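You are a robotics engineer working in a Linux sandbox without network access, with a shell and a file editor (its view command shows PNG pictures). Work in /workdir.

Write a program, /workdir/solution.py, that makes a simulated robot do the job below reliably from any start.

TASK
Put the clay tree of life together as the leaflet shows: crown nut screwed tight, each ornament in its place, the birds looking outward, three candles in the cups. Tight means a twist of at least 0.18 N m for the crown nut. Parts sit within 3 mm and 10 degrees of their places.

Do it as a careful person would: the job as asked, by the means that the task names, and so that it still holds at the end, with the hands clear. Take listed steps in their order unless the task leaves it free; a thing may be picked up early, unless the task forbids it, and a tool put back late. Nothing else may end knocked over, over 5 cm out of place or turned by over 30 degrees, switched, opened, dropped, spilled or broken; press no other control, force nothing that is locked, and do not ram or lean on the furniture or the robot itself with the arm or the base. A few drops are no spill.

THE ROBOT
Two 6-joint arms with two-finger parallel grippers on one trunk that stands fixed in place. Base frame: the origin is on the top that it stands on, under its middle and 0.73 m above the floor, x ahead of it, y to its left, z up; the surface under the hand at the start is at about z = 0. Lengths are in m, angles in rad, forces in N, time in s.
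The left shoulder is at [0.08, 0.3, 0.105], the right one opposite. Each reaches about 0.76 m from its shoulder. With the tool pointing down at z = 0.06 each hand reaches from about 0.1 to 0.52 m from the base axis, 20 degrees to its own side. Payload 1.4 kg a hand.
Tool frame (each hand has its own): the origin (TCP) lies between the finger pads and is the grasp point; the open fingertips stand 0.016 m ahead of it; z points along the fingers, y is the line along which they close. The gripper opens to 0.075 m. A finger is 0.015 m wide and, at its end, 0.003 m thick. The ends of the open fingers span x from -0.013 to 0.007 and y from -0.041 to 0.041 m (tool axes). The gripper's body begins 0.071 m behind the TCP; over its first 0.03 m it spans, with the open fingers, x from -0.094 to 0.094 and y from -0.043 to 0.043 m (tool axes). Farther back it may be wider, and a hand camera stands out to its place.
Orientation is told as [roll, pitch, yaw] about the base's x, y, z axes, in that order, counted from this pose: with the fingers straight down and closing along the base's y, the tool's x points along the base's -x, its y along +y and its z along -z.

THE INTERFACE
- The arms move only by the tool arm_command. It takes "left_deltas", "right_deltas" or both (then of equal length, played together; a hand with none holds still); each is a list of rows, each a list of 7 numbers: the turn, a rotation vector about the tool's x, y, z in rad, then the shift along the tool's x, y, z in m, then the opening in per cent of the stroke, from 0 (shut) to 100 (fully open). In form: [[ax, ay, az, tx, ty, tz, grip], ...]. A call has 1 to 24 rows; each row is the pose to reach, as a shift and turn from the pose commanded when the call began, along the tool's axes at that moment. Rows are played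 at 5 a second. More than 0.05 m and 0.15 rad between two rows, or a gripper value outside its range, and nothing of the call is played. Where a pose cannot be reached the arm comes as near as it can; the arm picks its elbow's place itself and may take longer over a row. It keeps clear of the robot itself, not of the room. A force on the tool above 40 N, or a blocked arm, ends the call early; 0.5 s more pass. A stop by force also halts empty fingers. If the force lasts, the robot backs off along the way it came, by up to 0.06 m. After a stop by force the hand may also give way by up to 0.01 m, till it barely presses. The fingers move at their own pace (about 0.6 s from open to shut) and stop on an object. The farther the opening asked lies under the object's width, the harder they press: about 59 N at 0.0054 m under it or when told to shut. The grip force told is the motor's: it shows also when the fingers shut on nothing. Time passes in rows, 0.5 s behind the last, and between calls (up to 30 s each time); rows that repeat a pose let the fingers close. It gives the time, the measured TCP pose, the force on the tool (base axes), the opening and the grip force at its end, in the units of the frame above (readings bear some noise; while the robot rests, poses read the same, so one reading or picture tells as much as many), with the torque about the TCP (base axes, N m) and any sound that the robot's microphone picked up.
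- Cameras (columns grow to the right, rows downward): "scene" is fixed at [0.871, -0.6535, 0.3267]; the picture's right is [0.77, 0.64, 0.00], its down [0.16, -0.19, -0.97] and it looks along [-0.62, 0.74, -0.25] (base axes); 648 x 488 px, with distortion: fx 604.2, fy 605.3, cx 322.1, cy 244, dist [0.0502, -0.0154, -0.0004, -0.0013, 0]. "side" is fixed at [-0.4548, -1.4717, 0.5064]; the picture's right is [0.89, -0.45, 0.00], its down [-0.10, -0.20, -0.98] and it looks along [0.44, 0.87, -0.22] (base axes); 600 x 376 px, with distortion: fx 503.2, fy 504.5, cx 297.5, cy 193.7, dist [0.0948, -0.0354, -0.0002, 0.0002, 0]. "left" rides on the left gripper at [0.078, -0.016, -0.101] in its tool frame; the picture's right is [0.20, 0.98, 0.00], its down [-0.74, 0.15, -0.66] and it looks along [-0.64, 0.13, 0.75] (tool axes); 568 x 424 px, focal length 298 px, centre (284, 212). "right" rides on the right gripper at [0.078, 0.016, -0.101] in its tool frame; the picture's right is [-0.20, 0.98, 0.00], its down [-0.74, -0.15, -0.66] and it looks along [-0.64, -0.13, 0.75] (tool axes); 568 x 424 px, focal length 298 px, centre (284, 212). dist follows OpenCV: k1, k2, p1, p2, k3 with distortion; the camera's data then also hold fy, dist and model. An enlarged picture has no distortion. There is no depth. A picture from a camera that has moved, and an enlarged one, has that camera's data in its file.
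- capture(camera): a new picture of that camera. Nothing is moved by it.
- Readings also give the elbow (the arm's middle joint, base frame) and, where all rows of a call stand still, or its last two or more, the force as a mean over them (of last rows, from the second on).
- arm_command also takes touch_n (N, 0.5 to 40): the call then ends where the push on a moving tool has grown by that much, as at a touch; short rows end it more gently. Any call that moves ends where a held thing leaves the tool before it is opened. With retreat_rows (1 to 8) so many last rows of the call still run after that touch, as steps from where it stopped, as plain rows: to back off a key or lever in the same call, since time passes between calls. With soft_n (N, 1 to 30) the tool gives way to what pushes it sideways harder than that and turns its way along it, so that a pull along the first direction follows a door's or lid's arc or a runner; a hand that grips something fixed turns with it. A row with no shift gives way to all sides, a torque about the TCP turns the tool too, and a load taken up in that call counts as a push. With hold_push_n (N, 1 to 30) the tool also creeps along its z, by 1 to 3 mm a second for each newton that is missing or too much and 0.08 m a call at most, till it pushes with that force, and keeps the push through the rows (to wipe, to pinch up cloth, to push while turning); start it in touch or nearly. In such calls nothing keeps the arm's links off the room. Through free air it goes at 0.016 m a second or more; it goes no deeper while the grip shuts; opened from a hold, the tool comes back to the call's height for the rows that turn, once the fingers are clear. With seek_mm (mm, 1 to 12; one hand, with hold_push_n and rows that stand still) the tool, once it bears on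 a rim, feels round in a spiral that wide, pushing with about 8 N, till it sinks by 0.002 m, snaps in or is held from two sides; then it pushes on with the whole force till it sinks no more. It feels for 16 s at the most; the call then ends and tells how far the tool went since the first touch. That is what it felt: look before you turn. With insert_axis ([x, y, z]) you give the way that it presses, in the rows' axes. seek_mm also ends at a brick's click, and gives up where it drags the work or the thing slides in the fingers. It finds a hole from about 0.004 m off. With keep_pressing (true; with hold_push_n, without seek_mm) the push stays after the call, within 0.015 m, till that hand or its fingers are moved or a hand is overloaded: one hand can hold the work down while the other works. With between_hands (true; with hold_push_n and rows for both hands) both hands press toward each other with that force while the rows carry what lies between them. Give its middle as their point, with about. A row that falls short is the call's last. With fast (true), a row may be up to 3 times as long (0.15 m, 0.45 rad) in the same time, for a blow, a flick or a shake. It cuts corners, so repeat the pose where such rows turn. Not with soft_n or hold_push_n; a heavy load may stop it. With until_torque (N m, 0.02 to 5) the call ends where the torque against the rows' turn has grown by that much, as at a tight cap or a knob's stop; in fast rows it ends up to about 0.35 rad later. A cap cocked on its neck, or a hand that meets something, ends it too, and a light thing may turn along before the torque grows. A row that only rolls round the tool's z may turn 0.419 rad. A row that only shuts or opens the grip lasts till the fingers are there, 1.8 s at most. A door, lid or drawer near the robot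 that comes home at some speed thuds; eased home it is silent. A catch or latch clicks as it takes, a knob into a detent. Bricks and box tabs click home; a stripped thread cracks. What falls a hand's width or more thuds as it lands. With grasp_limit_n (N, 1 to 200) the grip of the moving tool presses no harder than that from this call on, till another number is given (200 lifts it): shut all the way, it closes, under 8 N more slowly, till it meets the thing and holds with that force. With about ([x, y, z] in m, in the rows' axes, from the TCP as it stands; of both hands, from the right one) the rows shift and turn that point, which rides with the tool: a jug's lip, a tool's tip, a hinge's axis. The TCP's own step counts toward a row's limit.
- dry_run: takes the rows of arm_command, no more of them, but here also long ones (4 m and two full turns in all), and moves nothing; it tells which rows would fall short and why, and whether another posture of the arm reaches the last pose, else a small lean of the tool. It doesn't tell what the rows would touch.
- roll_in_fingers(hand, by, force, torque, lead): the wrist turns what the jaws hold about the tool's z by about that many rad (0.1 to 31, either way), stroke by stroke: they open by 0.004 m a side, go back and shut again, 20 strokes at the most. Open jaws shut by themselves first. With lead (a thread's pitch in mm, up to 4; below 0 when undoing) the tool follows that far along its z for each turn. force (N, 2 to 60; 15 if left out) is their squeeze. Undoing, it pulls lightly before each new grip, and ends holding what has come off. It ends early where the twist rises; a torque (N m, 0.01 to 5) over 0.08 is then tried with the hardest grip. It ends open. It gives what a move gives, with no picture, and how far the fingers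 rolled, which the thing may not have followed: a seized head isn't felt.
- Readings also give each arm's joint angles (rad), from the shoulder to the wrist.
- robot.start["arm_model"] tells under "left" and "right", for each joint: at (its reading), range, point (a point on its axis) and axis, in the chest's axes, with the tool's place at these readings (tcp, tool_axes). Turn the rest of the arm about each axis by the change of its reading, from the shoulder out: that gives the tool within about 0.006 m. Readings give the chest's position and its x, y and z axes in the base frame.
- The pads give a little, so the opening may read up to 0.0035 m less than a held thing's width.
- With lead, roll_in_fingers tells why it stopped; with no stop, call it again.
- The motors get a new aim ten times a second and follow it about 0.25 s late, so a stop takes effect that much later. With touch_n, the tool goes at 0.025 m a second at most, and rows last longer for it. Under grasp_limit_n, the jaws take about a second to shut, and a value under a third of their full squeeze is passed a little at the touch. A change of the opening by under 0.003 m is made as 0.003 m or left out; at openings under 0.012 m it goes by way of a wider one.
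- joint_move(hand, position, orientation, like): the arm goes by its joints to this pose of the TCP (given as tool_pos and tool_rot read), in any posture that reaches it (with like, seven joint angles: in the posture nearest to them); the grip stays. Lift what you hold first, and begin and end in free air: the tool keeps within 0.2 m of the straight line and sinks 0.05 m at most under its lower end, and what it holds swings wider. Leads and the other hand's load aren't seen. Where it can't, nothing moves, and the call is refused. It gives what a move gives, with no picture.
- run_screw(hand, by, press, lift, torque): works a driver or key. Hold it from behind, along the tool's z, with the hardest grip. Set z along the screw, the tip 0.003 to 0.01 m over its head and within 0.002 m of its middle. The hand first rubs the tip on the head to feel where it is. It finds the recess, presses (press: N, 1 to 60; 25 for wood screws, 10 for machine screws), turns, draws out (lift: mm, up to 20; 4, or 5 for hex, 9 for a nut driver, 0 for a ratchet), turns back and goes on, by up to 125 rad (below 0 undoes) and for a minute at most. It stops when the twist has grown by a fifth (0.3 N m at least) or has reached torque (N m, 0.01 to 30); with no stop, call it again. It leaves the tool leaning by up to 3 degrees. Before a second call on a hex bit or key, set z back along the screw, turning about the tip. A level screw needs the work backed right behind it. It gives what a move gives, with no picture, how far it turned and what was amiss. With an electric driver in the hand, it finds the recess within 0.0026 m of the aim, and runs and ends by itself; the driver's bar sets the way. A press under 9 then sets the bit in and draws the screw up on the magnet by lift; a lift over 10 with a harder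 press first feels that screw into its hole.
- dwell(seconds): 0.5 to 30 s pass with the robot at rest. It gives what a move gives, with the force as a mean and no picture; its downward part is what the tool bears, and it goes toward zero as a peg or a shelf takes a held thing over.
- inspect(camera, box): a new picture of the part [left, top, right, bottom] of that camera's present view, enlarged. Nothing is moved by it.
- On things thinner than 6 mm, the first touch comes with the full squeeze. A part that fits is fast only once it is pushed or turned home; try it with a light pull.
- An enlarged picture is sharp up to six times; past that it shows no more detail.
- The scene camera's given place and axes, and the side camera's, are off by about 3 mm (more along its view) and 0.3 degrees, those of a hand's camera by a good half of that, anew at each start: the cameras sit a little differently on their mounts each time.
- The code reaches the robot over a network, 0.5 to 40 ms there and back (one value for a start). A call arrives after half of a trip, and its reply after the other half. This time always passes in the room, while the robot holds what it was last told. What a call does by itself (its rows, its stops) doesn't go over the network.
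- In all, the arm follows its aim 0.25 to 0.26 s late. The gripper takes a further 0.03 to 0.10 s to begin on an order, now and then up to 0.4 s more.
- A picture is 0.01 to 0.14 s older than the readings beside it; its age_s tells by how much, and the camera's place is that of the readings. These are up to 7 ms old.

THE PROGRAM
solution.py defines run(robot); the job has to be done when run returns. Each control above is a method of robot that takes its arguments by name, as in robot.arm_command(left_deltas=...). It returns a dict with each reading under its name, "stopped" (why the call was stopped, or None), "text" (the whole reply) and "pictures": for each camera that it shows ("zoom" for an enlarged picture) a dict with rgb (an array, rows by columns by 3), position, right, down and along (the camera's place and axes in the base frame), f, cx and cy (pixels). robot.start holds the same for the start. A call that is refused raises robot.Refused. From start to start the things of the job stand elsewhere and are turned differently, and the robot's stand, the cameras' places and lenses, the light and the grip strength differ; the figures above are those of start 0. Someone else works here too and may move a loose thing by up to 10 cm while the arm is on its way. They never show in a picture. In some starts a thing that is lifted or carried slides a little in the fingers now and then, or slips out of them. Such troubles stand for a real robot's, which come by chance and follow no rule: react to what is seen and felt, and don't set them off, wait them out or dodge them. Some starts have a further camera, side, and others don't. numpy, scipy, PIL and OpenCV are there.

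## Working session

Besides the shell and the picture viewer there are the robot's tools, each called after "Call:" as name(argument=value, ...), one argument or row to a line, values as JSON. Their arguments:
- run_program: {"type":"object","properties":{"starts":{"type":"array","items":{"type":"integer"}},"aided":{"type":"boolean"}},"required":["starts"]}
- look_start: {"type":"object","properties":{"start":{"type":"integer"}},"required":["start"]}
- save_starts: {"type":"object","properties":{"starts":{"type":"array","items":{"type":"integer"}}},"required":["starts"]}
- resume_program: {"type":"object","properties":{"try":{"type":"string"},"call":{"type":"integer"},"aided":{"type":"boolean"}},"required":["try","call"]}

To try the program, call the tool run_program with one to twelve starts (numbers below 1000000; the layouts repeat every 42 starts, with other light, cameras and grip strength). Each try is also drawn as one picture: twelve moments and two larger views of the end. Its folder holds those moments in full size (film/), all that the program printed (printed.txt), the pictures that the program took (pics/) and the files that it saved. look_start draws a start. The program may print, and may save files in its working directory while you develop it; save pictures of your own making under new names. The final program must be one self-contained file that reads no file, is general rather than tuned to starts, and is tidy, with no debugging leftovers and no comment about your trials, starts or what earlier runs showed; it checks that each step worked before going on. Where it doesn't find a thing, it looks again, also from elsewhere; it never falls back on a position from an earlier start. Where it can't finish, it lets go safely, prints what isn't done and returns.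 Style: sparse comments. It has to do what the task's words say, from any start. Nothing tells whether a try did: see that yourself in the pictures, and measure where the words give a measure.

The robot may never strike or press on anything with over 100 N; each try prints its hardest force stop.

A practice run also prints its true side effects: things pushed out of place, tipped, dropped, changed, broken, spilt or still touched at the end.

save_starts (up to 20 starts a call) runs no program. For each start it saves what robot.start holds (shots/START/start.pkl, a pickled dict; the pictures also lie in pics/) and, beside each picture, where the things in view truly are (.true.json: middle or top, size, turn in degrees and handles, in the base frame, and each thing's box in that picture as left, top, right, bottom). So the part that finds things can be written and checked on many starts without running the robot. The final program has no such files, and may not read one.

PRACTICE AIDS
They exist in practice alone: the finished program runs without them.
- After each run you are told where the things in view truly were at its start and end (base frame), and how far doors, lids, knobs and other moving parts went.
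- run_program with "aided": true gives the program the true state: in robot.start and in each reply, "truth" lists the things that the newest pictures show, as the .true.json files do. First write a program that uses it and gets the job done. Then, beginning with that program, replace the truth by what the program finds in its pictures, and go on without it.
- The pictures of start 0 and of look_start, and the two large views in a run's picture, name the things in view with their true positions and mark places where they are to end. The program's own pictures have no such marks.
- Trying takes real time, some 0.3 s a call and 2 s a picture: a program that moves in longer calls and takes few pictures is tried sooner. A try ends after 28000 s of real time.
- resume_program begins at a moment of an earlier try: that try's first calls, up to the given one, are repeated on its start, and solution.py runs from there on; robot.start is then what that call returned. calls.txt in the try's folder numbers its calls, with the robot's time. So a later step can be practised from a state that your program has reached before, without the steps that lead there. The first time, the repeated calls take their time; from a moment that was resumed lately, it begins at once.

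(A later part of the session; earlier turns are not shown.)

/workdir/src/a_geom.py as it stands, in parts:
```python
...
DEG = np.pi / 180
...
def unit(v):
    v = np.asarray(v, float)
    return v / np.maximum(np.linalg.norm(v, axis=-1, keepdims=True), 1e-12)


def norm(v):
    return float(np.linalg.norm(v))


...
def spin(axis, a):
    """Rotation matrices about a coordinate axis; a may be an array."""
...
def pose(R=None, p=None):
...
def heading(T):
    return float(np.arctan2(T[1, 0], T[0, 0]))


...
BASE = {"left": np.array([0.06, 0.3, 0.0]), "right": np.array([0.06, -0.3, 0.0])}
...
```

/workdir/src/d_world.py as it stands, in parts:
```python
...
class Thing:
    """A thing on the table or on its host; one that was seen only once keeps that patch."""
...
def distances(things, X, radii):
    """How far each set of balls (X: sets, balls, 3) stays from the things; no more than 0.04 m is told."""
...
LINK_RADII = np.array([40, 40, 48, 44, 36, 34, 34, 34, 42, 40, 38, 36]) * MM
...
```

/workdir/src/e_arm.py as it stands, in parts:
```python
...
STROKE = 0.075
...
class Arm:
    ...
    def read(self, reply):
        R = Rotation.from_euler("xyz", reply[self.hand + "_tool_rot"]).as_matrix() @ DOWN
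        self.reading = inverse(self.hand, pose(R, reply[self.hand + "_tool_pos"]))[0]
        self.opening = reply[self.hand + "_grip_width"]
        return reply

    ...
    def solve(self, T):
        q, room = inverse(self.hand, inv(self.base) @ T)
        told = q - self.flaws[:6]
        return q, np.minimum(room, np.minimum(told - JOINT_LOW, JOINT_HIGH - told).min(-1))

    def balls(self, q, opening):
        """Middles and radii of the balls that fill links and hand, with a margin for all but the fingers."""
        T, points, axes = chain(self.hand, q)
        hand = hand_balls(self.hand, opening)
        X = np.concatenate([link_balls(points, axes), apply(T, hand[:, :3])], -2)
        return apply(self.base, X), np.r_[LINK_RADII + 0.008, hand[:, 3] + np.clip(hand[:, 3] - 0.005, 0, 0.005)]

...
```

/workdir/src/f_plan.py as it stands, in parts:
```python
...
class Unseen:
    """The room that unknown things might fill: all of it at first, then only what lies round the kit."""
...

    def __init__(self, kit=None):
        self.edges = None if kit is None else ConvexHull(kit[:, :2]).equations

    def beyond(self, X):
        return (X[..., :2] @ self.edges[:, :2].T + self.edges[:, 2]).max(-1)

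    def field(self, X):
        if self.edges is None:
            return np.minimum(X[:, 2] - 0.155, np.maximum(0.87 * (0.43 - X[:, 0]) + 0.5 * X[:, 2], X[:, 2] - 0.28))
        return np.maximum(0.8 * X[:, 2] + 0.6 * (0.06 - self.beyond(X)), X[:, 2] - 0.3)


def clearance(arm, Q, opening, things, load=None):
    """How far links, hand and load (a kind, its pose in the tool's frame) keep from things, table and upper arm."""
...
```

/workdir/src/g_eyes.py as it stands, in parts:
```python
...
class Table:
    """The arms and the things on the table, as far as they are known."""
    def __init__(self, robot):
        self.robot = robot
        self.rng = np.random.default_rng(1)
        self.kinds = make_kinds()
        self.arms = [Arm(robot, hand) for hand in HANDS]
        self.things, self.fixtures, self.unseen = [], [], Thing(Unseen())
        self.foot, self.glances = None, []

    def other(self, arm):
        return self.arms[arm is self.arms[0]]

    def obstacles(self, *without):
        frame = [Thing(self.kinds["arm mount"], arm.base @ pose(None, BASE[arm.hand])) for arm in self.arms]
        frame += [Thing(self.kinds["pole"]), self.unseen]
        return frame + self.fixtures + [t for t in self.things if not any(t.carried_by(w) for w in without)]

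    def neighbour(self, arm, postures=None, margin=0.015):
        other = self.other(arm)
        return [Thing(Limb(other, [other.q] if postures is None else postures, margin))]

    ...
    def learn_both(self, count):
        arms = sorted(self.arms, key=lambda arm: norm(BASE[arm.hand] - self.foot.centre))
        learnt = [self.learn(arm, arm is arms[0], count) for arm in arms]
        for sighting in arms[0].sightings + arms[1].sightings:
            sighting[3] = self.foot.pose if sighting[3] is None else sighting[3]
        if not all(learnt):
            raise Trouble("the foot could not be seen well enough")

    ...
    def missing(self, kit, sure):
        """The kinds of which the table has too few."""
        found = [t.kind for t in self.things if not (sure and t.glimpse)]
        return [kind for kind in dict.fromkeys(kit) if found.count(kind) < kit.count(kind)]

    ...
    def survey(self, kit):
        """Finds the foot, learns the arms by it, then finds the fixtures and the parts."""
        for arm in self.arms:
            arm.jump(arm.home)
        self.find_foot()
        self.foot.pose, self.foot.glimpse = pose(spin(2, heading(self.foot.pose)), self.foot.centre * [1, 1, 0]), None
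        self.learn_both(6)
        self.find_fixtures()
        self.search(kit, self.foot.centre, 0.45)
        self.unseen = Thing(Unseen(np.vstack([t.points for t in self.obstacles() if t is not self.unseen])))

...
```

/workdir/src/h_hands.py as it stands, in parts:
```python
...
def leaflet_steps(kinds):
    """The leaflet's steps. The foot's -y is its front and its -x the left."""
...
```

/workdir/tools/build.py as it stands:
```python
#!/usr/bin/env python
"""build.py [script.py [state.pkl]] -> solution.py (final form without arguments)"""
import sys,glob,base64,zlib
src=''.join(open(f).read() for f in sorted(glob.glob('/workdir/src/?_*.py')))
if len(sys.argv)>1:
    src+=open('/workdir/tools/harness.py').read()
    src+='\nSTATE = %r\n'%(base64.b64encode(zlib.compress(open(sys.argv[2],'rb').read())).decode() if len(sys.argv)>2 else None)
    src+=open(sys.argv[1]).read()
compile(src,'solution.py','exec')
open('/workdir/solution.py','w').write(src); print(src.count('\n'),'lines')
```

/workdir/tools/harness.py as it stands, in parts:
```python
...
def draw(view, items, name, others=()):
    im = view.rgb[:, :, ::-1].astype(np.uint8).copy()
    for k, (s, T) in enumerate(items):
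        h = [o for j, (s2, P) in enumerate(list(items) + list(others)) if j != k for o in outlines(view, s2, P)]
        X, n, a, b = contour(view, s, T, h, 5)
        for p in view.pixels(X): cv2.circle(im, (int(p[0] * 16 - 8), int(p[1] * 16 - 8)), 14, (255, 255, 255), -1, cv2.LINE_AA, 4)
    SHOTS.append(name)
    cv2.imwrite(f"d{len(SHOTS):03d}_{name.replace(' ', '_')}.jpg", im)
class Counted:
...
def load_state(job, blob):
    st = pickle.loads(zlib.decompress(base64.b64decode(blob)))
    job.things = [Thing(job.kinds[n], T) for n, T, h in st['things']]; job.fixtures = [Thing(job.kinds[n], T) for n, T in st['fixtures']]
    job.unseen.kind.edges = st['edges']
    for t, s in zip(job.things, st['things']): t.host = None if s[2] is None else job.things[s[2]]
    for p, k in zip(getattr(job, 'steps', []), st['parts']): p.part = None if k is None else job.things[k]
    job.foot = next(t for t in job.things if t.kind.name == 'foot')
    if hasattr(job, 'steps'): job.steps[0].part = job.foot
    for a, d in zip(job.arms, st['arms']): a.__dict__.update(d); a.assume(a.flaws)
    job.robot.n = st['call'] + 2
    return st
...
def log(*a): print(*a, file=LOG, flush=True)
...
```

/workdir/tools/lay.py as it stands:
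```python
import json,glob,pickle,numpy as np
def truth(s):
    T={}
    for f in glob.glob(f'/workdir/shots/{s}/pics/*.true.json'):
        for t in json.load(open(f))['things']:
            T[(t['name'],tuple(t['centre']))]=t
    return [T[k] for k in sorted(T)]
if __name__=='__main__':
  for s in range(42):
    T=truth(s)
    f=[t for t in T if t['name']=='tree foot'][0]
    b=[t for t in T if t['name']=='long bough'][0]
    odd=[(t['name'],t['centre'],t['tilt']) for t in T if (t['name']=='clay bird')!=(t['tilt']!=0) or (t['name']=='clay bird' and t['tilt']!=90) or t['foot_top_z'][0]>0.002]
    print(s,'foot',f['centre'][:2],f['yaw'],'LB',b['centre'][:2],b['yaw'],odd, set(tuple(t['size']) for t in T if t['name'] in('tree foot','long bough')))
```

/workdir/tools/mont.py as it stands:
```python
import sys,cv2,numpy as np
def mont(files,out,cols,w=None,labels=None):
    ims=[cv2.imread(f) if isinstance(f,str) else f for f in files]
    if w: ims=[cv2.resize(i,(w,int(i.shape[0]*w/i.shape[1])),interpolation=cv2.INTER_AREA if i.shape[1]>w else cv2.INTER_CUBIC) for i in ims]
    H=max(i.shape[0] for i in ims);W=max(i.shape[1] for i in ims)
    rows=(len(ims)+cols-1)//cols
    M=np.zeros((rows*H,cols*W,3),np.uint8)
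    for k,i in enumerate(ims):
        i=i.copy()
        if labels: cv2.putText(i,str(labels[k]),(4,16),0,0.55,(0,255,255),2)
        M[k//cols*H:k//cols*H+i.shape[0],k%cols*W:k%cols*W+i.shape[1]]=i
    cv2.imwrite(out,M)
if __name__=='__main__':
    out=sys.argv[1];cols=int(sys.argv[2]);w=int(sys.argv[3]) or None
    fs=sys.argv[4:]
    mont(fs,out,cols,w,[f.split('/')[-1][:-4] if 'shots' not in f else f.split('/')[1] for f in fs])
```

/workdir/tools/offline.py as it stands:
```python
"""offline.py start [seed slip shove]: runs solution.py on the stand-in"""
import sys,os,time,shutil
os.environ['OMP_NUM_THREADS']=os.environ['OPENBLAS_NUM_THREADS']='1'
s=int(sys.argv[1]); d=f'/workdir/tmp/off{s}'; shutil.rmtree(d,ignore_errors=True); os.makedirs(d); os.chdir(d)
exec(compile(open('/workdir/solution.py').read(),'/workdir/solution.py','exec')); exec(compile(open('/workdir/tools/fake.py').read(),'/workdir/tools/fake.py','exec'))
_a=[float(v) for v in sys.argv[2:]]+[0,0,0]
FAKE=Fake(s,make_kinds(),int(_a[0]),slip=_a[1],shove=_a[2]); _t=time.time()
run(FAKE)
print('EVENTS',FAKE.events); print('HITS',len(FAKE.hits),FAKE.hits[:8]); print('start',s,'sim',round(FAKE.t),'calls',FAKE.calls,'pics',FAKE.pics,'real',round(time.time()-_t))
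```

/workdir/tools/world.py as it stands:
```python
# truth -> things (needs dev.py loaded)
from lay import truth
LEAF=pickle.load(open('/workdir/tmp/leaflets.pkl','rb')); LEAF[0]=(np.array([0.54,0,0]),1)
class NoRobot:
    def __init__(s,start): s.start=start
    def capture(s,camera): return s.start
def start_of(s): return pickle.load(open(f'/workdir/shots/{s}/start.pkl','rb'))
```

```bash
cd /workdir; cat tmp/xlib.py tmp/x2.py; cat tools/dev.py
```

```text
def setup(robot, leaf):
    robot = Counted(robot)
    job = Table(robot)
    _fit = job.fit
    def fit(arm, views, thing, *a, **k):
        f = _fit(arm, views, thing, *a, **k)
        if not QUIET: print('     fit', thing.kind.name, round(f.score, 2), f.count, gap(thing.pose, f.pose) * 1e3)
        return f
    job.fit = fit
    job.steps = {p.name: p for p in leaflet_steps(job.kinds)}
    if STATE:
        st = load_state(job, STATE)
        for t, s in zip(job.things, st['things']):
            if s[4]: t.place = job.steps[s[4]]; t.place.part = t
    else:
        for a in job.arms: a.jump(a.home)
        TT = truth_things(job.kinds, robot.start['truth'])
        job.foot = next(t for t in TT if t.kind.name == 'foot'); job.things.append(job.foot)
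        F0 = job.foot.pose
        for i, a in enumerate(job.arms):
            print(job.learn(a, i == 0), job.foot.pose[:3, 3] * 1e3, heading(job.foot.pose) / DEG); print(a.flaws.reshape(4, 6) * 1e3)
        for t in TT:
            if t is not job.foot: t.pose = job.foot.pose @ inv(F0) @ t.pose
        job.things = TT + [Thing(job.kinds['leaflet'], pose(None, [*leaf, 0]), True)]
        for a in job.arms: job.park(a)
        job.foot.place = job.steps['foot']; job.foot.place.part = job.foot
        save_state(job, 'learned')
    return job
QUIET = False
def tinfo(job, name):
    return [(t['centre'], t['yaw'], t['tilt']) for t in job.robot.last.get('truth', []) if NAMES[t['name']] == name]
def choose(job, place, arms=None, only=None):
    best = (np.inf,)
    for thing in [t for t in job.things if t.kind is place.kind and t.host is None]:
        k = thing.kind
        for arm in arms or job.arms:
            obs = job.obstacles(thing) + job.neighbour(arm, [job.other(arm).home])
            a = stations(arm, k, thing.pose @ k.copies, 0.025, obs); b = stations(arm, k, place.pose @ k.copies, place.rise, obs)
            c = a.min(1) + b.min(1) + k.awkward; g = np.argmin(c)
            if c[g] < best[0]: best = (c[g], arm, thing, g, k.copies[np.argmin(a[g])], k.copies[np.argmin(b[g])])
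    print(place.name, 'cost', round(best[0], 2), *([best[1].hand, best[3], 'tilt', round(angle(best[2].kind.grasps[best[3]][:3, 2], -EZ) / DEG)] if len(best) > 1 else []))
    return best[1:]
def take(job, arm, thing, g, copy):
    kind = thing.kind; grasp = copy @ kind.grasps[g]
    arm.grip = kind.widths[g] + SLACK
    job.travel(arm, arm.solve(thing.pose @ grasp @ pose(None, -BACK * EZ))[0])
    view = arm.look(apply(thing.pose, kind.points), 0.015)
    f = job.fit(arm, [view], thing, information([0.01, 0.01, 0.1], [0.008, 0.008, 0.0015]), (12, 8, 5, 3, 2, 1)); draw(view, [(kind.shape, f.pose)], 'pick ' + kind.name, arm.fingers())
    job.move(thing, f.pose); goal = thing.pose @ grasp
    arm.line(goal); print('   at grasp', gap(goal, arm.tool) * 1e3); arm.settle(goal, 0.0012)
    arm.jaws(0, kind.squeeze); print('   closed', arm.opening, kind.widths[g], gap(goal, arm.tool) * 1e3, arm.reply[arm.hand + '_gripper_force'], job.robot.t)
    held = inv(arm.tool) @ thing.pose; held[1, 3] -= apply(held, apply(grasp, np.zeros(3)))[1]
    goal = shifted(arm.tool, 0.025 * EZ); arm.line(goal); print('   lifted', gap(goal, arm.tool) * 1e3, arm.opening, arm.reply[arm.hand + '_ft_force'], arm.bias * 1e3)
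    job.move(thing, arm.tool @ held)
def post(job, arm, thing, place, postures):
    """The other arm goes to where it sees the mouth from the side."""
    eye = job.other(arm); mouth = apply(place.pose, (place.depth + 0.002) * EZ)
    own = mouth - (arm.forward(postures[0]) @ arm.lens)[:3, 3]
    Q, rays = job.viewpoints(eye, mouth, 0.17, 0.45, [thing], (8, 40), postures, 6000)
    cross = np.abs(np.cross(unit(rays * [1, 1, 0]), unit(own * [1, 1, 0]))[:, 2])
    far = np.linalg.norm((eye.forward(Q) @ eye.lens)[:, :3, 3] - mouth, axis=1)
    cost = -4 * np.minimum(cross, 0.9) + 3 * far - 2 * rays[:, 2] + 0.3 * np.linalg.norm((Q - eye.q) * JOINT_EFFORT, axis=1)
    k = np.argmin(cost); print('   post', len(Q), 'cross', round(cross[k], 2), 'far', round(far[k], 2), 'elev', round(np.arcsin(-rays[k, 2]) / DEG))
    eye.grip = STROKE; job.travel(eye, Q[k], may_clear=False)
def watch(job, arm, thing, place, copy, held, name):
    job.move(thing, arm.tool @ held); host = place.on.part; goal = place.pose @ copy
    near = apply(thing.pose, thing.kind.points); near = near[np.linalg.norm(near[:, :2] - goal[:2, 3], axis=1) < 0.07]
    pts = np.vstack([near, apply(shifted(place.pose, (place.depth - 0.025) * EZ), [[.02, .02, 0], [-.02, -.02, 0], [.02, -.02, 0], [-.02, .02, 0]])])
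    views = [a.look(pts, 0.01) for a in (arm, job.other(arm))]
    for view in views:
        h = job.fit(arm, [view], host, information([0.005, 0.005, 0.01], 0.002), (6, 4, 2, 1, 0.6))
        view.pose = host.pose @ inv(h.pose) @ view.pose
    f = job.fit(arm, views, thing, information([0.05, 0.1, 0.05], 0.003, arm.tool[:3, :3]), (6, 4, 2, 1, 0.6)); job.move(thing, f.pose)
    for view in views: draw(view, [(thing.kind.shape, f.pose), (host.kind.shape, host.pose)], name + ' ' + thing.kind.name, arm.fingers())
    print('  ', name, 'part-goal', gap(goal, thing.pose) * 1e3, 'F', arm.reply[arm.hand + '_ft_force'], 'w', arm.opening, 't', job.robot.t)
    return inv(arm.tool) @ thing.pose, goal
def put(job, arm, thing, place, copy, release=True, stages=(0.005, 0.02)):
    held = inv(arm.tool) @ thing.pose; goal = place.pose @ copy
    job.travel(arm, arm.solve(shifted(goal, place.rise * EZ) @ inv(held))[0], thing)
    arm.line(shifted(goal, (place.depth + 0.007) * EZ) @ inv(held), 0.3, held[:3, 3])
    post(job, arm, thing, place, [arm.q, arm.solve(goal @ inv(held))[0]])
    held, goal = watch(job, arm, thing, place, copy, held, 'high')
    for k in range(4):
        if thing.kind.round: goal = pose(swing(thing.pose[:3, 2], goal[:3, 2]) @ thing.pose[:3, :3], goal[:3, 3]); copy = inv(place.pose) @ goal
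        T = shifted(goal, (place.depth + 0.003) * EZ) @ inv(held); arm.line(T, 0.3, held[:3, 3]); print('   ctl', gap(T @ held, arm.tool @ held) * 1e3)
        held, goal = watch(job, arm, thing, place, copy, held, 'hover')
        if norm(gap(goal, thing.pose)[3:5]) < 0.0007: break
    for z in sorted({max(place.depth - d, 0) for d in stages} | {-0.001}, reverse=True):
        T = shifted(goal, z * EZ) @ inv(held); arm.line(T, 0.25, held[:3, 3], free=False); e = gap(T @ held, arm.tool @ held); print('   down', round(z * 1e3), e * 1e3, arm.reply['stopped'])
        watch(job, arm, thing, place, copy, held, 'down')
        if e[5] > 0.006: print('STALL'); return False
    if release: let_go(job, arm, thing, place, copy)
    return True
def let_go(job, arm, thing, place, copy):
    arm.jaws(arm.opening + SLACK); arm.line(arm.tool @ pose(None, -BACK * EZ))
    job.move(thing, place.pose @ copy); thing.host, thing.place, place.part = place.on.part, place, thing
    if 'bough' in thing.kind.name: thing.pose = place.pose
    view = arm.look(apply(thing.pose, thing.kind.points), 0.02)
    f = job.fit(arm, [view], thing, information(0.05, 0.003)); draw(view, [(thing.kind.shape, f.pose)], 'left ' + thing.kind.name, arm.fingers())
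    arm.jaws(arm.grip); print('   truth', tinfo(job, thing.kind.name), 'foot', tinfo(job, 'foot'), 't', job.robot.t)
    save_state(job, place.name)
def do(job, name, **kw):
    place = job.steps[name]; arm, thing, g, c, d = choose(job, place)
    take(job, arm, thing, g, c); d = d @ inv(c); return put(job, arm, thing, place, d, **kw), arm, thing, d
QUIET = True
def rot(T, a, c): return nudged(T, np.r_[0, 0, a, 0, 0, 0], c)
def span(job, arm, T, c, thing):
    A = np.arange(-40, 41) * 5 * DEG
    Q, room = arm.solve(np.array([rot(T, a, c) for a in A]))
    ok = (room > 0.05) & (clearance(arm, Q, 0.045, job.obstacles(thing) + job.neighbour(arm)) > 0.004)
    lo = hi = 40
    while lo > 0 and ok[lo - 1]: lo -= 1
    while hi < 80 and ok[hi + 1]: hi += 1
    return A[lo], A[hi]
def rep(job, arm, tag):
    r = arm.reply; h = arm.hand
    print('  ', tag, 'F', r[h + '_ft_force'], 'T', r[h + '_wrist_torque'], 'z', round(arm.tool[2, 3] * 1e3, 1), r['stopped'], [l for l in r['text'].split('\n') if 'sound' in l or 'hear' in l])
def run(robot):
    job = setup(robot, (0.53, 0.04))
    place = job.steps['crown nut']; thing = next(t for t in job.things if t.kind.name == 'crown nut')
    c = place.pose[:3, 3]; thing.pose = pose(None, [c[0], c[1], 0.138])
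    for t in job.things:
        if t.host: t.pose = t.place.pose
    arm = min(job.arms, key=lambda a: norm(a.tool[:3, 3] - thing.centre))
    T0 = arm.tool; T0[2, 3] = 0.163
    held = inv(T0) @ thing.pose; print(held[:3, 3] * 1e3)
    lo, hi = span(job, arm, T0, c, thing); print('span', lo / DEG, hi / DEG)
    for n in (18, 26, 40):
        arm.line(rot(T0, hi - 20 * DEG, c), 1.0, held[:3, 3])
        arm.jaws(0, n); rep(job, arm, 'shut %d' % n); print(arm.reply['left_gripper_force'])
        for a in hi - 20 * DEG - np.arange(1, 8) * 4 * DEG:
            T = rot(T0, a, c); arm.line(T, 0.5, held[:3, 3], free=False); r = arm.reply
            print(round(a / DEG), gap(T @ held, arm.tool @ held)[2:] * 1e3, r[arm.hand + '_wrist_torque'], r['stopped'], tinfo(job, 'crown nut')[0][1], tinfo(job, 'short bough')[0][1], tinfo(job, 'foot')[0][1], r.get('sound', ''))
        arm.jaws(0.045); save_state(job, 'stroke'); print('open', tinfo(job, 'crown nut')[0][1], tinfo(job, 'short bough')[0][1], tinfo(job, 'foot')[0][1])
        if abs(tinfo(job, 'foot')[0][1] + 89) > 20: break
import sys,glob,pickle,os
sys.path.insert(0,'/workdir/tools')
from mont import mont
import grid
def source(upto='z'): return ''.join(open(f).read() for f in sorted(glob.glob('/workdir/src/?_*.py')) if os.path.basename(f)[0]<=upto)
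for _f in sorted(glob.glob('/workdir/src/?_*.py')): exec(compile(open(_f).read(),_f,'exec'))
np.set_printoptions(precision=2,suppress=True,linewidth=170)
def draw(view,items,others=(),up=1,im=None,col=(255,255,255),gain=1):
    if im is None:
        im=(255*(view.rgb[:,:,::-1]/255)**(1/gain)).astype(np.uint8).copy()
        if up!=1: im=cv2.resize(im,None,fx=up,fy=up,interpolation=cv2.INTER_CUBIC)
    for k,(s,T) in enumerate(items):
        h=[o for j,(s2,P) in enumerate(list(items)+list(others)) if j!=k for o in outlines(view,s2,P)]
        X,n,a,b=contour(view,s,T,h,4/up)
        for p in view.pixels(X)*up: cv2.circle(im,(int(p[0]*16-8),int(p[1]*16-8)),14,col,-1,cv2.LINE_AA,4)
    return im
def aspic(view): return dict(rgb=view.rgb.astype(np.uint8),position=view.pose[:3,3],right=view.pose[:3,0],down=view.pose[:3,1],along=view.pose[:3,2],f=view.f,cx=view.centre[0],cy=view.centre[1])
def rd(r,h):
    T=pose(Rotation.from_euler('xyz',r[h+'_tool_rot']).as_matrix()@DOWN,r[h+'_tool_pos'])
    return T,inverse(h,T)[0]
def sdist(view,piece,T,q):
    uv=view.pixels(apply(inv(view.pose)@T,piece.points)); P=uv[cv2.convexHull(uv.astype(np.float32),returnPoints=False)[:,0]]
    e=np.roll(P,-1,0)-P; k=np.linalg.norm(e,axis=1)>1e-3; n=unit(e[k,::-1]*[1,-1])
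    return (q@n.T-(n*P[k]).sum(1)).max(1)
def owned(view,shape,T,others,reach,step=4):
    X,n,a,b=contour(view,shape,T,others,step); uv=view.pixels(X)
    if len(X)<8: return None
    at,cl=find_borders(view,uv,n,a,b,reach)
    own=outlines(view,shape,T); Tc=inv(view.pose)@T
    idx=np.array([k for k,p in enumerate(shape) if Outline(view,p,Tc).shown])
    who=idx[first_hit(view,own,uv-0.3*n)]
    k=cl>0.35
    return (uv+at[:,None]*n)[k],who[k],cl[k]
def bundle(build,P,obs,fixed=(),rounds=(8,5,4,3,3),sig=2.0,belief=None,others=None,colours=None):
    """obs: list of [view,T,T_prior]; P dict of params"""
    names=[k for k in P if k not in fixed]; P=dict(P); P0=dict(P)
    belief=information(0.1,0.03) if belief is None else belief
    for reach in rounds:
        S=build(P); Sd=[build({**P,k:P[k]+0.05}) for k in names]
        H=np.eye(len(names))/sig**2; g=np.array([P[k]-P0[k] for k in names])/sig**2; back=[]; allr=[]
        for i,o in enumerate(obs):
            v,T,Tp=o; m=owned(v,build(P,colours[i]) if colours and colours[i] else S,T,others[i] if others else [],reach)
            if m is None: back.append(None); continue
            q,who,cl=m
            def res(S2,T2,base=None):
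                r=np.zeros(len(q)) if base is None else base.copy()
                for k in np.unique(who):
                    if base is not None and S2[k].points.shape==S[k].points.shape and np.allclose(S2[k].points,S[k].points,atol=1e-9): continue
                    r[who==k]=sdist(v,S2[k],T2,q[who==k])
                return r
            r=res(S,T); allr.append(r)
            A=np.array([(res(s,T,r)-r)/0.05 for s in Sd]).T
            B=np.array([(res(S,nudged(T,e*1e-4))-r)/1e-4 for e in np.eye(6)]).T
            w=cl**2/(1+(r/max(1.2,reach/3))**2)**2/1.5**2
            BB=np.linalg.inv(B.T@(B*w[:,None])+belief); AB=A.T@(B*w[:,None]); gb=B.T@(w*r)+belief@gap(Tp,T)
            H+=A.T@(A*w[:,None])-AB@BB@AB.T; g+=A.T@(w*r)-AB@BB@gb; back.append((BB,AB,gb))
        d=-np.linalg.solve(H,g)
        for k,x in zip(names,d): P[k]+=x
        for o,b in zip(obs,back):
            if b: o[1]=nudged(o[1],-b[0]@(b[2]+b[1].T@d))
    sd=np.sqrt(np.diag(np.linalg.inv(H)))
    print('mad px',np.median(np.abs(np.concatenate(allr))).round(2),' '.join(f'{k}={P[k]:.2f}({s:.2f})' for k,s in zip(names,sd)))
    return P
```

View /workdir/start0/pics/000_scene.png

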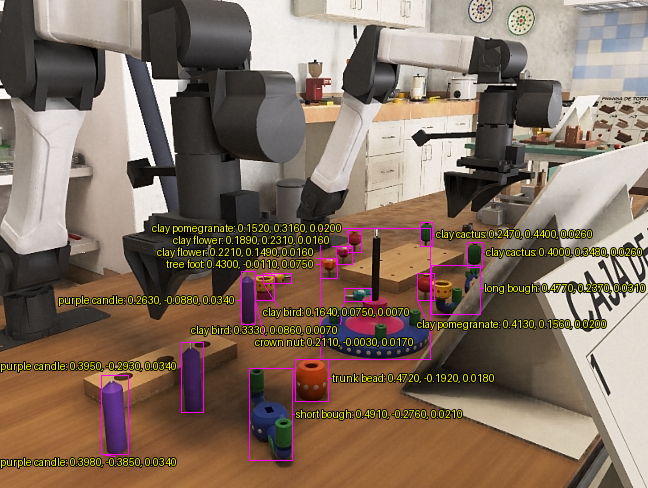

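```bash
cd /workdir; python tools/lay.py | cut -c1-260; ls runs; ls runs/022*
```

```text
0 foot [0.43, -0.011] 84.0 LB [0.477, 0.237] -94.0 [] {(0.3, 0.033, 0.064), (0.148, 0.148, 0.149)}
1 foot [0.292, -0.06] 22.0 LB [0.501, 0.155] -91.0 [] {(0.3, 0.033, 0.064), (0.148, 0.148, 0.149)}
2 foot [0.324, 0.071] -80.0 LB [0.431, 0.378] -85.0 [('clay cactus', [0.19, 0.21, 0.012], 92)] {(0.3, 0.033, 0.064), (0.148, 0.148, 0.149)}
3 foot [0.329, -0.035] -88.0 LB [0.502, 0.195] -90.0 [] {(0.3, 0.033, 0.064), (0.148, 0.148, 0.149)}
4 foot [0.28, -0.037] -89.0 LB [0.403, 0.177] 87.0 [('clay bird', [0.172, 0.404, 0.015], 65)] {(0.3, 0.033, 0.064), (0.148, 0.148, 0.149)}
5 foot [0.308, -0.194] -139.0 LB [0.544, 0.165] -5.0 [] {(0.3, 0.033, 0.064), (0.148, 0.148, 0.149)}
6 foot [0.197, -0.045] -173.0 LB [0.429, 0.261] 87.0 [] {(0.3, 0.033, 0.064), (0.148, 0.148, 0.149)}
7 foot [0.331, -0.076] -80.0 LB [0.454, 0.239] -85.0 [('clay pomegranate', [0.146, 0.087, 0.012], 68)] {(0.3, 0.033, 0.064), (0.148, 0.148, 0.149)}
8 foot [0.206, 0.0] -70.0 LB [0.488, 0.217] 92.0 [] {(0.3, 0.033, 0.064), (0.148, 0.148, 0.149)}
9 foot [0.295, 0.053] 17.0 LB [0.418, 0.31] -89.0 [('clay bird', [0.389, 0.45, 0.015], 67), ('clay flower', [0.342, 0.255, 0.016], 96)] {(0.3, 0.033, 0.064), (0.148, 0.148, 0.149)}
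10 foot [0.384, -0.007] 17.0 LB [0.554, 0.286] 179.0 [('clay bird', [0.226, 0.251, 0.014], 117)] {(0.3, 0.033, 0.064), (0.148, 0.148, 0.149)}
11 foot [0.31, -0.065] -2.0 LB [0.491, 0.147] -91.0 [] {(0.3, 0.033, 0.064), (0.148, 0.148, 0.149)}
12 foot [0.329, 0.024] -86.0 LB [0.471, 0.308] -85.0 [] {(0.3, 0.033, 0.064), (0.148, 0.148, 0.149)}
13 foot [0.341, -0.344] -103.0 LB [0.463, 0.021] 87.0 [] {(0.3, 0.033, 0.064), (0.148, 0.148, 0.149)}
14 foot [0.304, 0.052] -92.0 LB [0.486, 0.198] 94.0 [('clay bird', [0.468, 0.102, 0.011], 84), ('clay flower', [0.414, 0.239, 0.016], 96)] {(0.3, 0.033, 0.064), (0.148, 0.148, 0.149)}
15 foot [0.325, 0.073] -167.0 LB [0.476, 0.395] -90.0 [] {(0.3, 0.033, 0.064), (0.148, 0.148, 0.149)}
16 foot [0.151, -0.065] 92.0 LB [0.419, 0.273] -90.0 [('clay bird', [0.335, 0.065, 0.015], 65)] {(0.3, 0.033, 0.064), (0.148, 0.148, 0.149)}
17 foot [0.337, -0.204] -82.0 LB [0.456, 0.207] -105.0 [] {(0.3, 0.033, 0.064), (0.148, 0.148, 0.149)}
18 foot [0.273, -0.025] -86.0 LB [0.408, 0.357] -82.0 [('clay bird', [0.477, 0.069, 0.013], 74), ('clay flower', [0.283, 0.343, 0.016], 96)] {(0.3, 0.033, 0.064), (0.148, 0.148, 0.149)}
19 foot [0.308, -0.092] -98.0 LB [0.474, 0.188] -87.0 [] {(0.3, 0.033, 0.064), (0.148, 0.148, 0.149)}
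20 foot [0.205, 0.049] -121.0 LB [0.492, 0.361] 94.0 [] {(0.3, 0.033, 0.064), (0.148, 0.148, 0.149)}
21 foot [0.295, -0.389] 50.0 LB [0.557, -0.035] 156.0 [('clay cactus', [0.48, -0.12, 0.012], 92)] {(0.3, 0.033, 0.064), (0.148, 0.148, 0.149)}
22 foot [0.252, -0.098] 91.0 LB [0.477, 0.209] -89.0 [] {(0.3, 0.033, 0.064), (0.148, 0.148, 0.149)}
23 foot [0.311, -0.156] -81.0 LB [0.46, -0.085] 100.0 [] {(0.3, 0.033, 0.064), (0.148, 0.148, 0.149)}
24 foot [0.186, -0.05] 19.0 LB [0.491, 0.308] -91.0 [('clay bird', [0.338, 0.359, 0.031], 0)] {(0.3, 0.033, 0.064), (0.148, 0.148, 0.149)}
25 foot [0.335, -0.175] -100.0 LB [0.422, 0.238] 91.0 [('clay cactus', [0.151, -0.045, 0.012], 92)] {(0.3, 0.033, 0.064), (0.148, 0.148, 0.149)}
26 foot [0.332, 0.04] 10.0 LB [0.454, 0.351] -96.0 [('clay bird', [0.378, 0.271, 0.015], 71)] {(0.3, 0.033, 0.064), (0.148, 0.148, 0.149)}
27 foot [0.43, -0.186] -89.0 LB [0.484, 0.167] 80.0 [] {(0.3, 0.033, 0.064), (0.148, 0.148, 0.149)}
28 foot [0.406, 0.073] -10.0 LB [0.46, 0.365] -91.0 [] {(0.3, 0.033, 0.064), (0.148, 0.148, 0.149)}
29 foot [0.285, 0.038] -102.0 LB [0.475, 0.275] -88.0 [('purple candle', [0.283, -0.408, 0.009], 90)] {(0.3, 0.033, 0.064), (0.148, 0.148, 0.149)}
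30 foot [0.302, -0.083] -98.0 LB [0.477, 0.216] -93.0 [('clay flower', [0.259, 0.025, 0.01], 59)] {(0.3, 0.033, 0.064), (0.148, 0.148, 0.149)}
31 foot [0.332, -0.125] -25.0 LB [0.481, 0.168] -88.0 [('clay bird', [0.33, 0.028, 0.015], 67), ('clay pomegranate', [0.152, 0.281, 0.012], 68)] {(0.3, 0.033, 0.064), (0.148, 0.148, 0.149)}
32 foot [0.276, -0.126] -87.0 LB [0.464, 0.226] 90.0 [('clay bird', [0.414, -0.008, 0.015], 65)] {(0.3, 0.033, 0.064), (0.148, 0.148, 0.149)}
33 foot [0.329, 0.032] 179.0 LB [0.475, 0.309] -98.0 [('clay cactus', [0.446, 0.205, 0.021], 128), ('clay flower', [0.421, 0.373, 0.016], 180), ('clay pomegranate', [0.138, 0.285, 0.012], 68)] {(0.3, 0.033, 0.064), (0.148, 0.148, 0.149)}
34 foot [0.174, -0.022] -45.0 LB [0.37, 0.306] 90.0 [] {(0.3, 0.033, 0.064), (0.148, 0.148, 0.149)}
35 foot [0.307, 0.025] -89.0 LB [0.475, 0.262] -95.0 [] {(0.3, 0.033, 0.064), (0.148, 0.148, 0.149)}
36 foot [0.418, 0.113] -163.0 LB [0.542, 0.452] 34.0 [] {(0.3, 0.033, 0.064), (0.148, 0.148, 0.149)}
37 foot [0.307, -0.191] -88.0 LB [0.481, 0.041] -87.0 [('clay pomegranate', [0.421, 0.049, 0.019], 146), ('purple candle', [0.153, -0.219, 0.009], 90)] {(0.3, 0.033, 0.064), (0.148, 0.148, 0.149)}
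38 foot [0.301, -0.07] -118.0 LB [0.45, 0.116] 88.0 [('clay cactus', [0.206, 0.211, 0.012], 92)] {(0.3, 0.033, 0.064), (0.148, 0.148, 0.149)}
39 foot [0.249, 0.088] -78.0 LB [0.494, 0.296] -88.0 [] {(0.3, 0.033, 0.064), (0.148, 0.148, 0.149)}
40 foot [0.33, -0.08] -90.0 LB [0.465, 0.227] -98.0 [('clay bird', [0.118, 0.145, 0.015], 67)] {(0.3, 0.033, 0.064), (0.148, 0.148, 0.149)}
41 foot [0.311, 0.019] 2.0 LB [0.47, 0.272] -90.0 [('clay flower', [0.348, 0.122, 0.016], 96)] {(0.3, 0.033, 0.064), (0.148, 0.148, 0.149)}
004_start1
005_start10
005_start14
005_start18
005_start24
005_start26
005_start31
005_start33
005_start37
005_start38
005_start4
005_start7
005_start9
006_start0
007_start0
008_start12
008_start8
009_start12
010_start12
011_start8
012_start35
013_start35
014_start35
015_start35
016_start35
017_start35
018_start35
019_start35
020_start35
021_start35
022_start24
022_start38
022_start9
runs/022_start24:
calls.txt
d001_home.jpg
d002_v_0.35_0.55.jpg
d003_v_0.15_0.58.jpg
d004_v_0.3_0.12.jpg
d005_home.jpg
d006_v_0.35_0.55.jpg
d007_v_0.15_0.58.jpg
d008_v_0.3_0.12.jpg
film
film.png
pics
printed.txt
solution.py

runs/022_start38:
calls.txt
d001_home.jpg
d002_v_0.35_0.55.jpg
d003_v_0.15_0.58.jpg
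d004_v_0.3_0.12.jpg
d005_home.jpg
d006_v_0.35_0.55.jpg
d007_v_0.15_0.58.jpg
d008_v_0.3_0.12.jpg
film
film.png
pics
printed.txt
solution.py

runs/022_start9:
calls.txt
d001_home.jpg
d002_v_0.35_0.55.jpg
d003_v_0.15_0.58.jpg
d004_v_0.3_0.12.jpg
d005_home.jpg
d006_v_0.35_0.55.jpg
d007_v_0.15_0.58.jpg
d008_v_0.3_0.12.jpg
film
film.png
pics
printed.txt
solution.py
```

```bash
cd /workdir; cat > tmp/s1b.py <<'E'
def run(robot):
    job = Table(Counted(robot)); t0 = time.time()
    kit = [p.kind for p in leaflet_steps(job.kinds)]
    _f = job.fit
    def fit(views, thing, *a, **k):
        f = _f(views, thing, *a, **k); draw(views[0], [(thing.kind.shape, f.pose)], 'fit %.2f' % f.score); log('fit', f.score, f.pose[:3, 3] * 1e3, heading(f.pose) / DEG); return f
    job.fit = fit
    _v = job.viewpoints
    def vp(arm, *a, **k):
        r = _v(arm, *a, **k); log('vp', arm.hand, len(r[0])); return r
    job.viewpoints = vp
    try: job.survey(kit)
    except Trouble as e: print(e)
    print('missing', [k.name for k in job.missing(kit, True)], len(job.things), len(job.fixtures), 't', job.robot.t, 'real', round(time.time() - t0))
E
python tools/build.py tmp/s1b.py; python tools/offline.py 24; cat tmp/off24/log.txt | head -80
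```

```text
1591 lines
the foot could not be seen well enough
missing ['pomegranate', 'cactus', 'long bough', 'pink flower', 'orange flower', 'bead', 'short bough', 'crown nut', 'teal bird', 'yellow bird', 'candle'] 1 0 t 73.00000000000043 real 3
EVENTS []
HITS 0 []
start 24 sim 73 calls 23 pics 20 real 4
vp left 1
vp left 59
1 rec1 foot 0.91 [181.4 -41.5  72.8] tilt 0 low -2.2 ['foot'] 0.2
vp right 4
vp left 81
vp right 83
vp left 1
vp right 6
vp right 18
vp right 12
fit 0.8862887043346525 [146.2 -55.4  14.3] 20.03608671809941
vp right 1
vp right 0
vp right 0
fit 0.8722678385379711 [176.2 -53.2  -0.8] 21.18682885437228
vp right 0
vp right 0
vp right 0
vp left 15
vp left 41
vp left 22
fit 0.8846887690329891 [183.3 -34.6  -9.3] 19.576800163042485
vp left 8
vp left 39
vp left 47
fit 0.8831444038978834 [179.5 -51.3   0.2] 18.60683003635582
vp left 13
vp left 26
vp left 40
fit 0.8901983871273121 [179.4 -48.7  -1.2] 18.755486150806888
vp left 8
vp left 42
vp left 31
fit 0.8786761988471734 [181.  -50.4   0.1] 18.805588322075817
vp left 11
vp left 38
vp left 42
fit 0.8961953737192466 [180.9 -49.8   0.1] 18.69765431904068
vp left 14
vp left 29
vp left 34
fit 0.8942998064753025 [180.7 -49.8  -0.1] 18.783717645017266
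vp left 10
vp left 40
vp left 33
```

```bash
cd /workdir; cat > tmp/vp.py <<'E'
exec(open('/workdir/tools/dev.py').read()); exec(open('/workdir/tools/world.py').read())
job = Table(NoRobot(start_of(24)))
for a in job.arms: a.reading = a.home.copy()
for target in ([0.186,-0.05,0.075],[0.15,-0.065,0.075],[0.3,0,0.075],[0.43,0,0.075],[0.3,-0.39,0.075]):
  target=np.array(target)
  for arm in job.arms:
    for near,far,steep in ((0.2,0.3,(20,90)),(0.2,0.45,(20,90))):
        self=job; count=4000; without=()
        rng, out = self.rng, target - BASE[arm.hand]
        slope = np.arcsin(rng.uniform(*np.sin(np.radians(steep)), count))
        R = spin(2, rng.normal(np.arctan2(out[1], out[0]), 1.2, count)) @ spin(1, np.pi / 2 + slope)
        R = R @ spin(2, rng.normal(np.pi / 2, 1.0, count))
        eyes = target - R[..., 2] * rng.uniform(near, far, (count, 1))
        Q, room = arm.solve(pose(R @ spin(0, -rng.uniform(0.2, 0.35, count)), eyes) @ inv(arm.lens))
        n0=(room>0.1).sum()
        Q, eyes = Q[room > 0.1][:400], eyes[room > 0.1][:400]
        if not len(Q): print(target,arm.hand,0); continue
        beside = [self.other(arm).home]
        rays = unit(eyes - target)
        sight = target + rays[:, None] * np.geomspace(0.012, 0.85 * np.linalg.norm(eyes - target, axis=1), 24).T[..., None]
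        links = arm.balls(Q, STROKE)[0][:, :len(LINK_RADII) - 3]
        ok1 = np.linalg.norm(sight[:, :, None] - links[:, None], axis=-1).min((1, 2)) > 0.07
        screens = [t for t in self.obstacles(*without) if t is not self.unseen] + self.neighbour(arm, beside[:1], -0.004)
        ok2 = distances(screens, sight, 0.0) > 0.005
        ok3 = clearance(arm, Q, STROKE, [self.unseen]) > 0.025
        ok4 = clearance(arm, Q, STROKE, self.obstacles()[:3]) > 0.025
        ok5 = clearance(arm, Q, STROKE, self.neighbour(arm, beside)) > 0.025
        ok6 = clearance(arm, Q, STROKE, []) > 0.025
        print(target,arm.hand,far,n0,[int(o.sum()) for o in (ok1,ok2,ok3,ok4,ok5,ok6)],(ok1&ok2&ok3&ok4&ok5).sum())
E
python tmp/vp.py
```

```text
[ 0.19 -0.05  0.07] left 0.3 1566 [400, 385, 22, 241, 399, 399] 15
[ 0.19 -0.05  0.07] left 0.45 926 [400, 383, 64, 197, 399, 399] 39
[ 0.19 -0.05  0.07] right 0.3 1275 [400, 400, 15, 211, 395, 395] 13
[ 0.19 -0.05  0.07] right 0.45 497 [400, 399, 18, 208, 390, 390] 15
[ 0.15 -0.07  0.07] left 0.3 1603 [400, 373, 17, 170, 399, 399] 10
[ 0.15 -0.07  0.07] left 0.45 850 [400, 365, 58, 162, 398, 398] 29
[ 0.15 -0.07  0.07] right 0.3 911 [400, 400, 6, 189, 381, 381] 5
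[ 0.15 -0.07  0.07] right 0.45 353 [353, 353, 2, 160, 333, 333] 2
[0.3  0.   0.07] left 0.3 1577 [400, 400, 23, 343, 400, 400] 23
[0.3  0.   0.07] left 0.45 914 [400, 399, 67, 316, 399, 399] 63
[0.3  0.   0.07] right 0.3 1557 [400, 400, 20, 330, 400, 400] 19
[0.3  0.   0.07] right 0.45 912 [400, 400, 72, 323, 397, 397] 66
[0.43 0.   0.07] left 0.3 1453 [400, 400, 15, 395, 399, 399] 15
[0.43 0.   0.07] left 0.45 1046 [400, 400, 104, 375, 400, 400] 103
[0.43 0.   0.07] right 0.3 1368 [400, 400, 13, 398, 399, 399] 13
[0.43 0.   0.07] right 0.45 1063 [400, 400, 74, 371, 399, 399] 68
[ 0.3  -0.39  0.07] left 0.3 158 [158, 158, 0, 108, 97, 158] 0
[ 0.3  -0.39  0.07] left 0.45 275 [275, 270, 54, 208, 194, 275] 44
[ 0.3  -0.39  0.07] right 0.3 963 [400, 400, 4, 260, 387, 387] 4
[ 0.3  -0.39  0.07] right 0.45 381 [381, 381, 3, 243, 365, 365] 3
```

```bash
cd /workdir; python - <<'E'
import re
def sub(f,a,b,n=1):
    s=open(f).read(); assert s.count(a)>=1,(f,a); open(f,'w').write(s.replace(a,b) if n==0 else s.replace(a,b,n))
# unseen height
sub('src/f_plan.py','''    def __init__(self, kit=None):
        self.edges = None if kit is None else ConvexHull(kit[:, :2]).equations
''','''    def __init__(self, height, kit=None):
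        self.height, self.edges = height, None if kit is None else ConvexHull(kit[:, :2]).equations
''')
sub('src/f_plan.py','X[:, 2] - 0.155,','X[:, 2] - self.height,')
sub('src/f_plan.py','''(0.06 - self.beyond(X)), X[:, 2] - 0.3)''','''(0.06 - self.beyond(X)), X[:, 2] - self.height)''')
sub('src/g_eyes.py','Thing(Unseen())','Thing(Unseen(0.155))')
sub('src/g_eyes.py','''        self.learn_both(6)
''','''        self.unseen = Thing(Unseen(0.085))
        self.learn_both(6)
''')
sub('src/g_eyes.py','Thing(Unseen(np.vstack(','Thing(Unseen(0.3, np.vstack(')
sub('src/g_eyes.py','''Q[room > 0.1][:400], eyes[room > 0.1][:400]''','''Q[room > 0.1][:count // 8], eyes[room > 0.1][:count // 8]''')
sub('tools/harness.py',"job.unseen.kind.edges = st['edges']","job.unseen.kind.edges = st['edges']; job.unseen.kind.height = 0.085 if st['edges'] is None else 0.3")
E
python tools/build.py tmp/s1.py; for s in 24 16; do python tools/offline.py $s & done; wait;  python tools/offline.py 21; cat tmp/off21/log.txt | cut -c1-150
```

```text
1588 lines
missing [] 16 1 t 172.09999999999894 real 18
EVENTS []
HITS 0 []
start 24 sim 172 calls 52 pics 69 real 20
missing [] 16 1 t 166.0999999999993 real 23
EVENTS []
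HITS 0 []
start 16 sim 166 calls 52 pics 82 real 24
missing ['pink flower', 'yellow bird'] 14 1 t 282.0999999999937 real 28
EVENTS []
HITS 0 []
start 21 sim 282 calls 88 pics 113 real 29
1 rec1 foot 0.04 [577.9  22.   74.5] tilt 8 low -9.6 ['foot'] 0.2
2 rec1 foot 0.06 [606.9 -77.2  74.5] tilt 6 low -7.7 ['foot'] 0.2
3 rec1 foot 0.05 [572.9  11.7  74.6] tilt 2 low -2.2 ['foot'] 0.1
4 rec1 foot 0.07 [544.   11.2  74.6] tilt 1 low -1.1 ['foot'] 0.2
5 rec1 foot 0.87 [ 313.6 -386.1   78. ] tilt 5 low -2.6 ['foot'] 0.2
board [150. 211. 260.] 0.64 [ 524. -349.    0.] 0.0 0.9
board [ 60. 115.  20.] 0.2 [ 362. -519.    0.] 0.5 0.8
board [30. 85. 20.] 0.25 [ 261. -537.    0.] -1.6 0.8
learned 119.70000000000098 7.860966205596924
6 rec1 crown nut 0.34 [177.3 -35.9  15.3] tilt 110 low -4.4 ['pomegranate', 'pink flower', 'orange flower', 'bead', 'crown nut', 'yellow bird'] 0.3
7 rec1 cactus 0.92 [ 109.4 -104.    27.1] tilt 0 low -0.0 ['cactus'] 0.2
8 rec1 long bough 0.82 [556.3 -26.2  31.5] tilt 0 low 0.1 ['long bough', 'short bough'] 0.3
9 rec1 teal bird 0.20 [ 179.4 -207.2   23.7] tilt 8 low -0.0 ['pomegranate', 'orange flower', 'bead', 'teal bird'] 0.3
10 rec1 cactus 0.92 [ 480.5 -111.8   12.8] tilt 92 low -0.2 ['cactus', 'teal bird'] 0.3
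11 rec1 pomegranate 0.90 [ 484.4 -268.    22. ] tilt 0 low 0.0 ['pomegranate', 'pink flower', 'orange flower', 'bead'] 0.2
12 rec1 short bough 0.88 [ 438.2 -603.2   20.8] tilt 0 low 0.0 ['cactus', 'long bough', 'short bough'] 0.3
13 rec1 candle 0.93 [ 435.6 -700.6   33.9] tilt 0 low -0.1 ['short bough', 'candle'] 0.1
14 rec1 bead 0.95 [ 214.8 -576.6   18. ] tilt 0 low -0.0 ['pomegranate', 'orange flower', 'bead', 'crown nut', 'yellow bird'] 0.3
15 rec1 candle 0.93 [ 233.4 -654.5   34.1] tilt 0 low 0.1 ['short bough', 'candle'] 0.1
16 rec1 candle 0.94 [ 488.6 -521.8   34. ] tilt 0 low 0.0 ['short bough', 'candle'] 0.1
17 rec1 orange flower 0.94 [ 443.2 -451.1   17.7] tilt 0 low 0.0 ['pomegranate', 'orange flower', 'bead', 'crown nut', 'yellow bird'] 0.3
18 rec2 short bough 0.89 [ 438.  -603.2   20.9] tilt 0 low 0.2 ['long bough', 'short bough', 'cactus'] 0.5
19 rec2 bead 0.95 [ 214.9 -576.3   18.3] tilt 0 low 0.3 ['bead', 'crown nut', 'pomegranate', 'orange flower', 'yellow bird'] 0.5
20 rec2 candle 0.93 [ 233.6 -654.2   34.7] tilt 0 low 0.7 ['short bough', 'candle'] 0.2
21 rec1 crown nut 0.94 [ 145.1 -616.4   17. ] tilt 0 low -0.0 ['orange flower', 'crown nut', 'yellow bird'] 0.2
22 rec2 candle 0.94 [ 436.1 -700.8   33.4] tilt 0 low -0.7 ['short bough', 'candle'] 0.2
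23 rec2 candle 0.84 [ 488.5 -521.8   34.2] tilt 0 low 0.2 ['candle'] 0.1
24 rec2 orange flower 0.94 [ 443.1 -451.    17.7] tilt 0 low 0.0 ['bead', 'crown nut', 'pomegranate', 'orange flower', 'yellow bird'] 0.6
25 rec2 long bough 0.82 [555.7 -27.   31.6] tilt 0 low 0.3 ['foot', 'long bough', 'short bough'] 0.6
26 rec2 cactus 0.93 [ 479.6 -112.2   13.9] tilt 92 low 0.8 ['cactus', 'teal bird'] 0.6
27 rec2 cactus 0.92 [ 109.6 -103.9   27.1] tilt 0 low -0.0 ['cactus', 'teal bird'] 0.6
28 rec1 teal bird 0.86 [ 161.3 -193.4    7.2] tilt 90 low 0.0 ['teal bird'] 0.2
29 rec2 pomegranate 0.91 [ 484.2 -267.9   22.1] tilt 0 low 0.0 ['bead', 'pomegranate', 'pink flower', 'orange flower'] 0.4
30 rec2 teal bird 0.88 [ 161.4 -193.4    7.5] tilt 90 low 0.3 ['cactus', 'teal bird'] 0.5
31 rec1 crown nut 0.34 [178.3 -38.3  15.5] tilt 105 low -3.2 ['pomegranate', 'pink flower', 'crown nut', 'yellow bird'] 0.3
32 rec1 pomegranate 0.94 [ 198.5 -219.4   22.1] tilt 0 low 0.1 ['pomegranate', 'pink flower'] 0.1
33 rec2 crown nut 0.95 [ 145.2 -616.2   17.3] tilt 0 low 0.3 ['bead', 'crown nut', 'orange flower', 'yellow bird'] 0.4
34 rec2 pomegranate 0.93 [ 198.3 -219.1   22.6] tilt 0 low 0.5 ['bead', 'pomegranate', 'pink flower', 'orange flower'] 0.4
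35 rec1 yellow bird 0.19 [174.3 -23.8  23.6] tilt 15 low 0.3 ['pink flower', 'yellow bird'] 0.2
36 rec1 pink flower 0.23 [178.3 -47.2  18.6] tilt 161 low 0.6 ['pink flower', 'yellow bird'] 0.2
37 rec1 pink flower 0.26 [178.  -35.4  11. ] tilt 53 low -1.1 ['pink flower', 'yellow bird'] 0.2
38 rec1 yellow bird 0.20 [182.3 -40.1  14.4] tilt 111 low 1.5 ['pink flower', 'yellow bird'] 0.2
```

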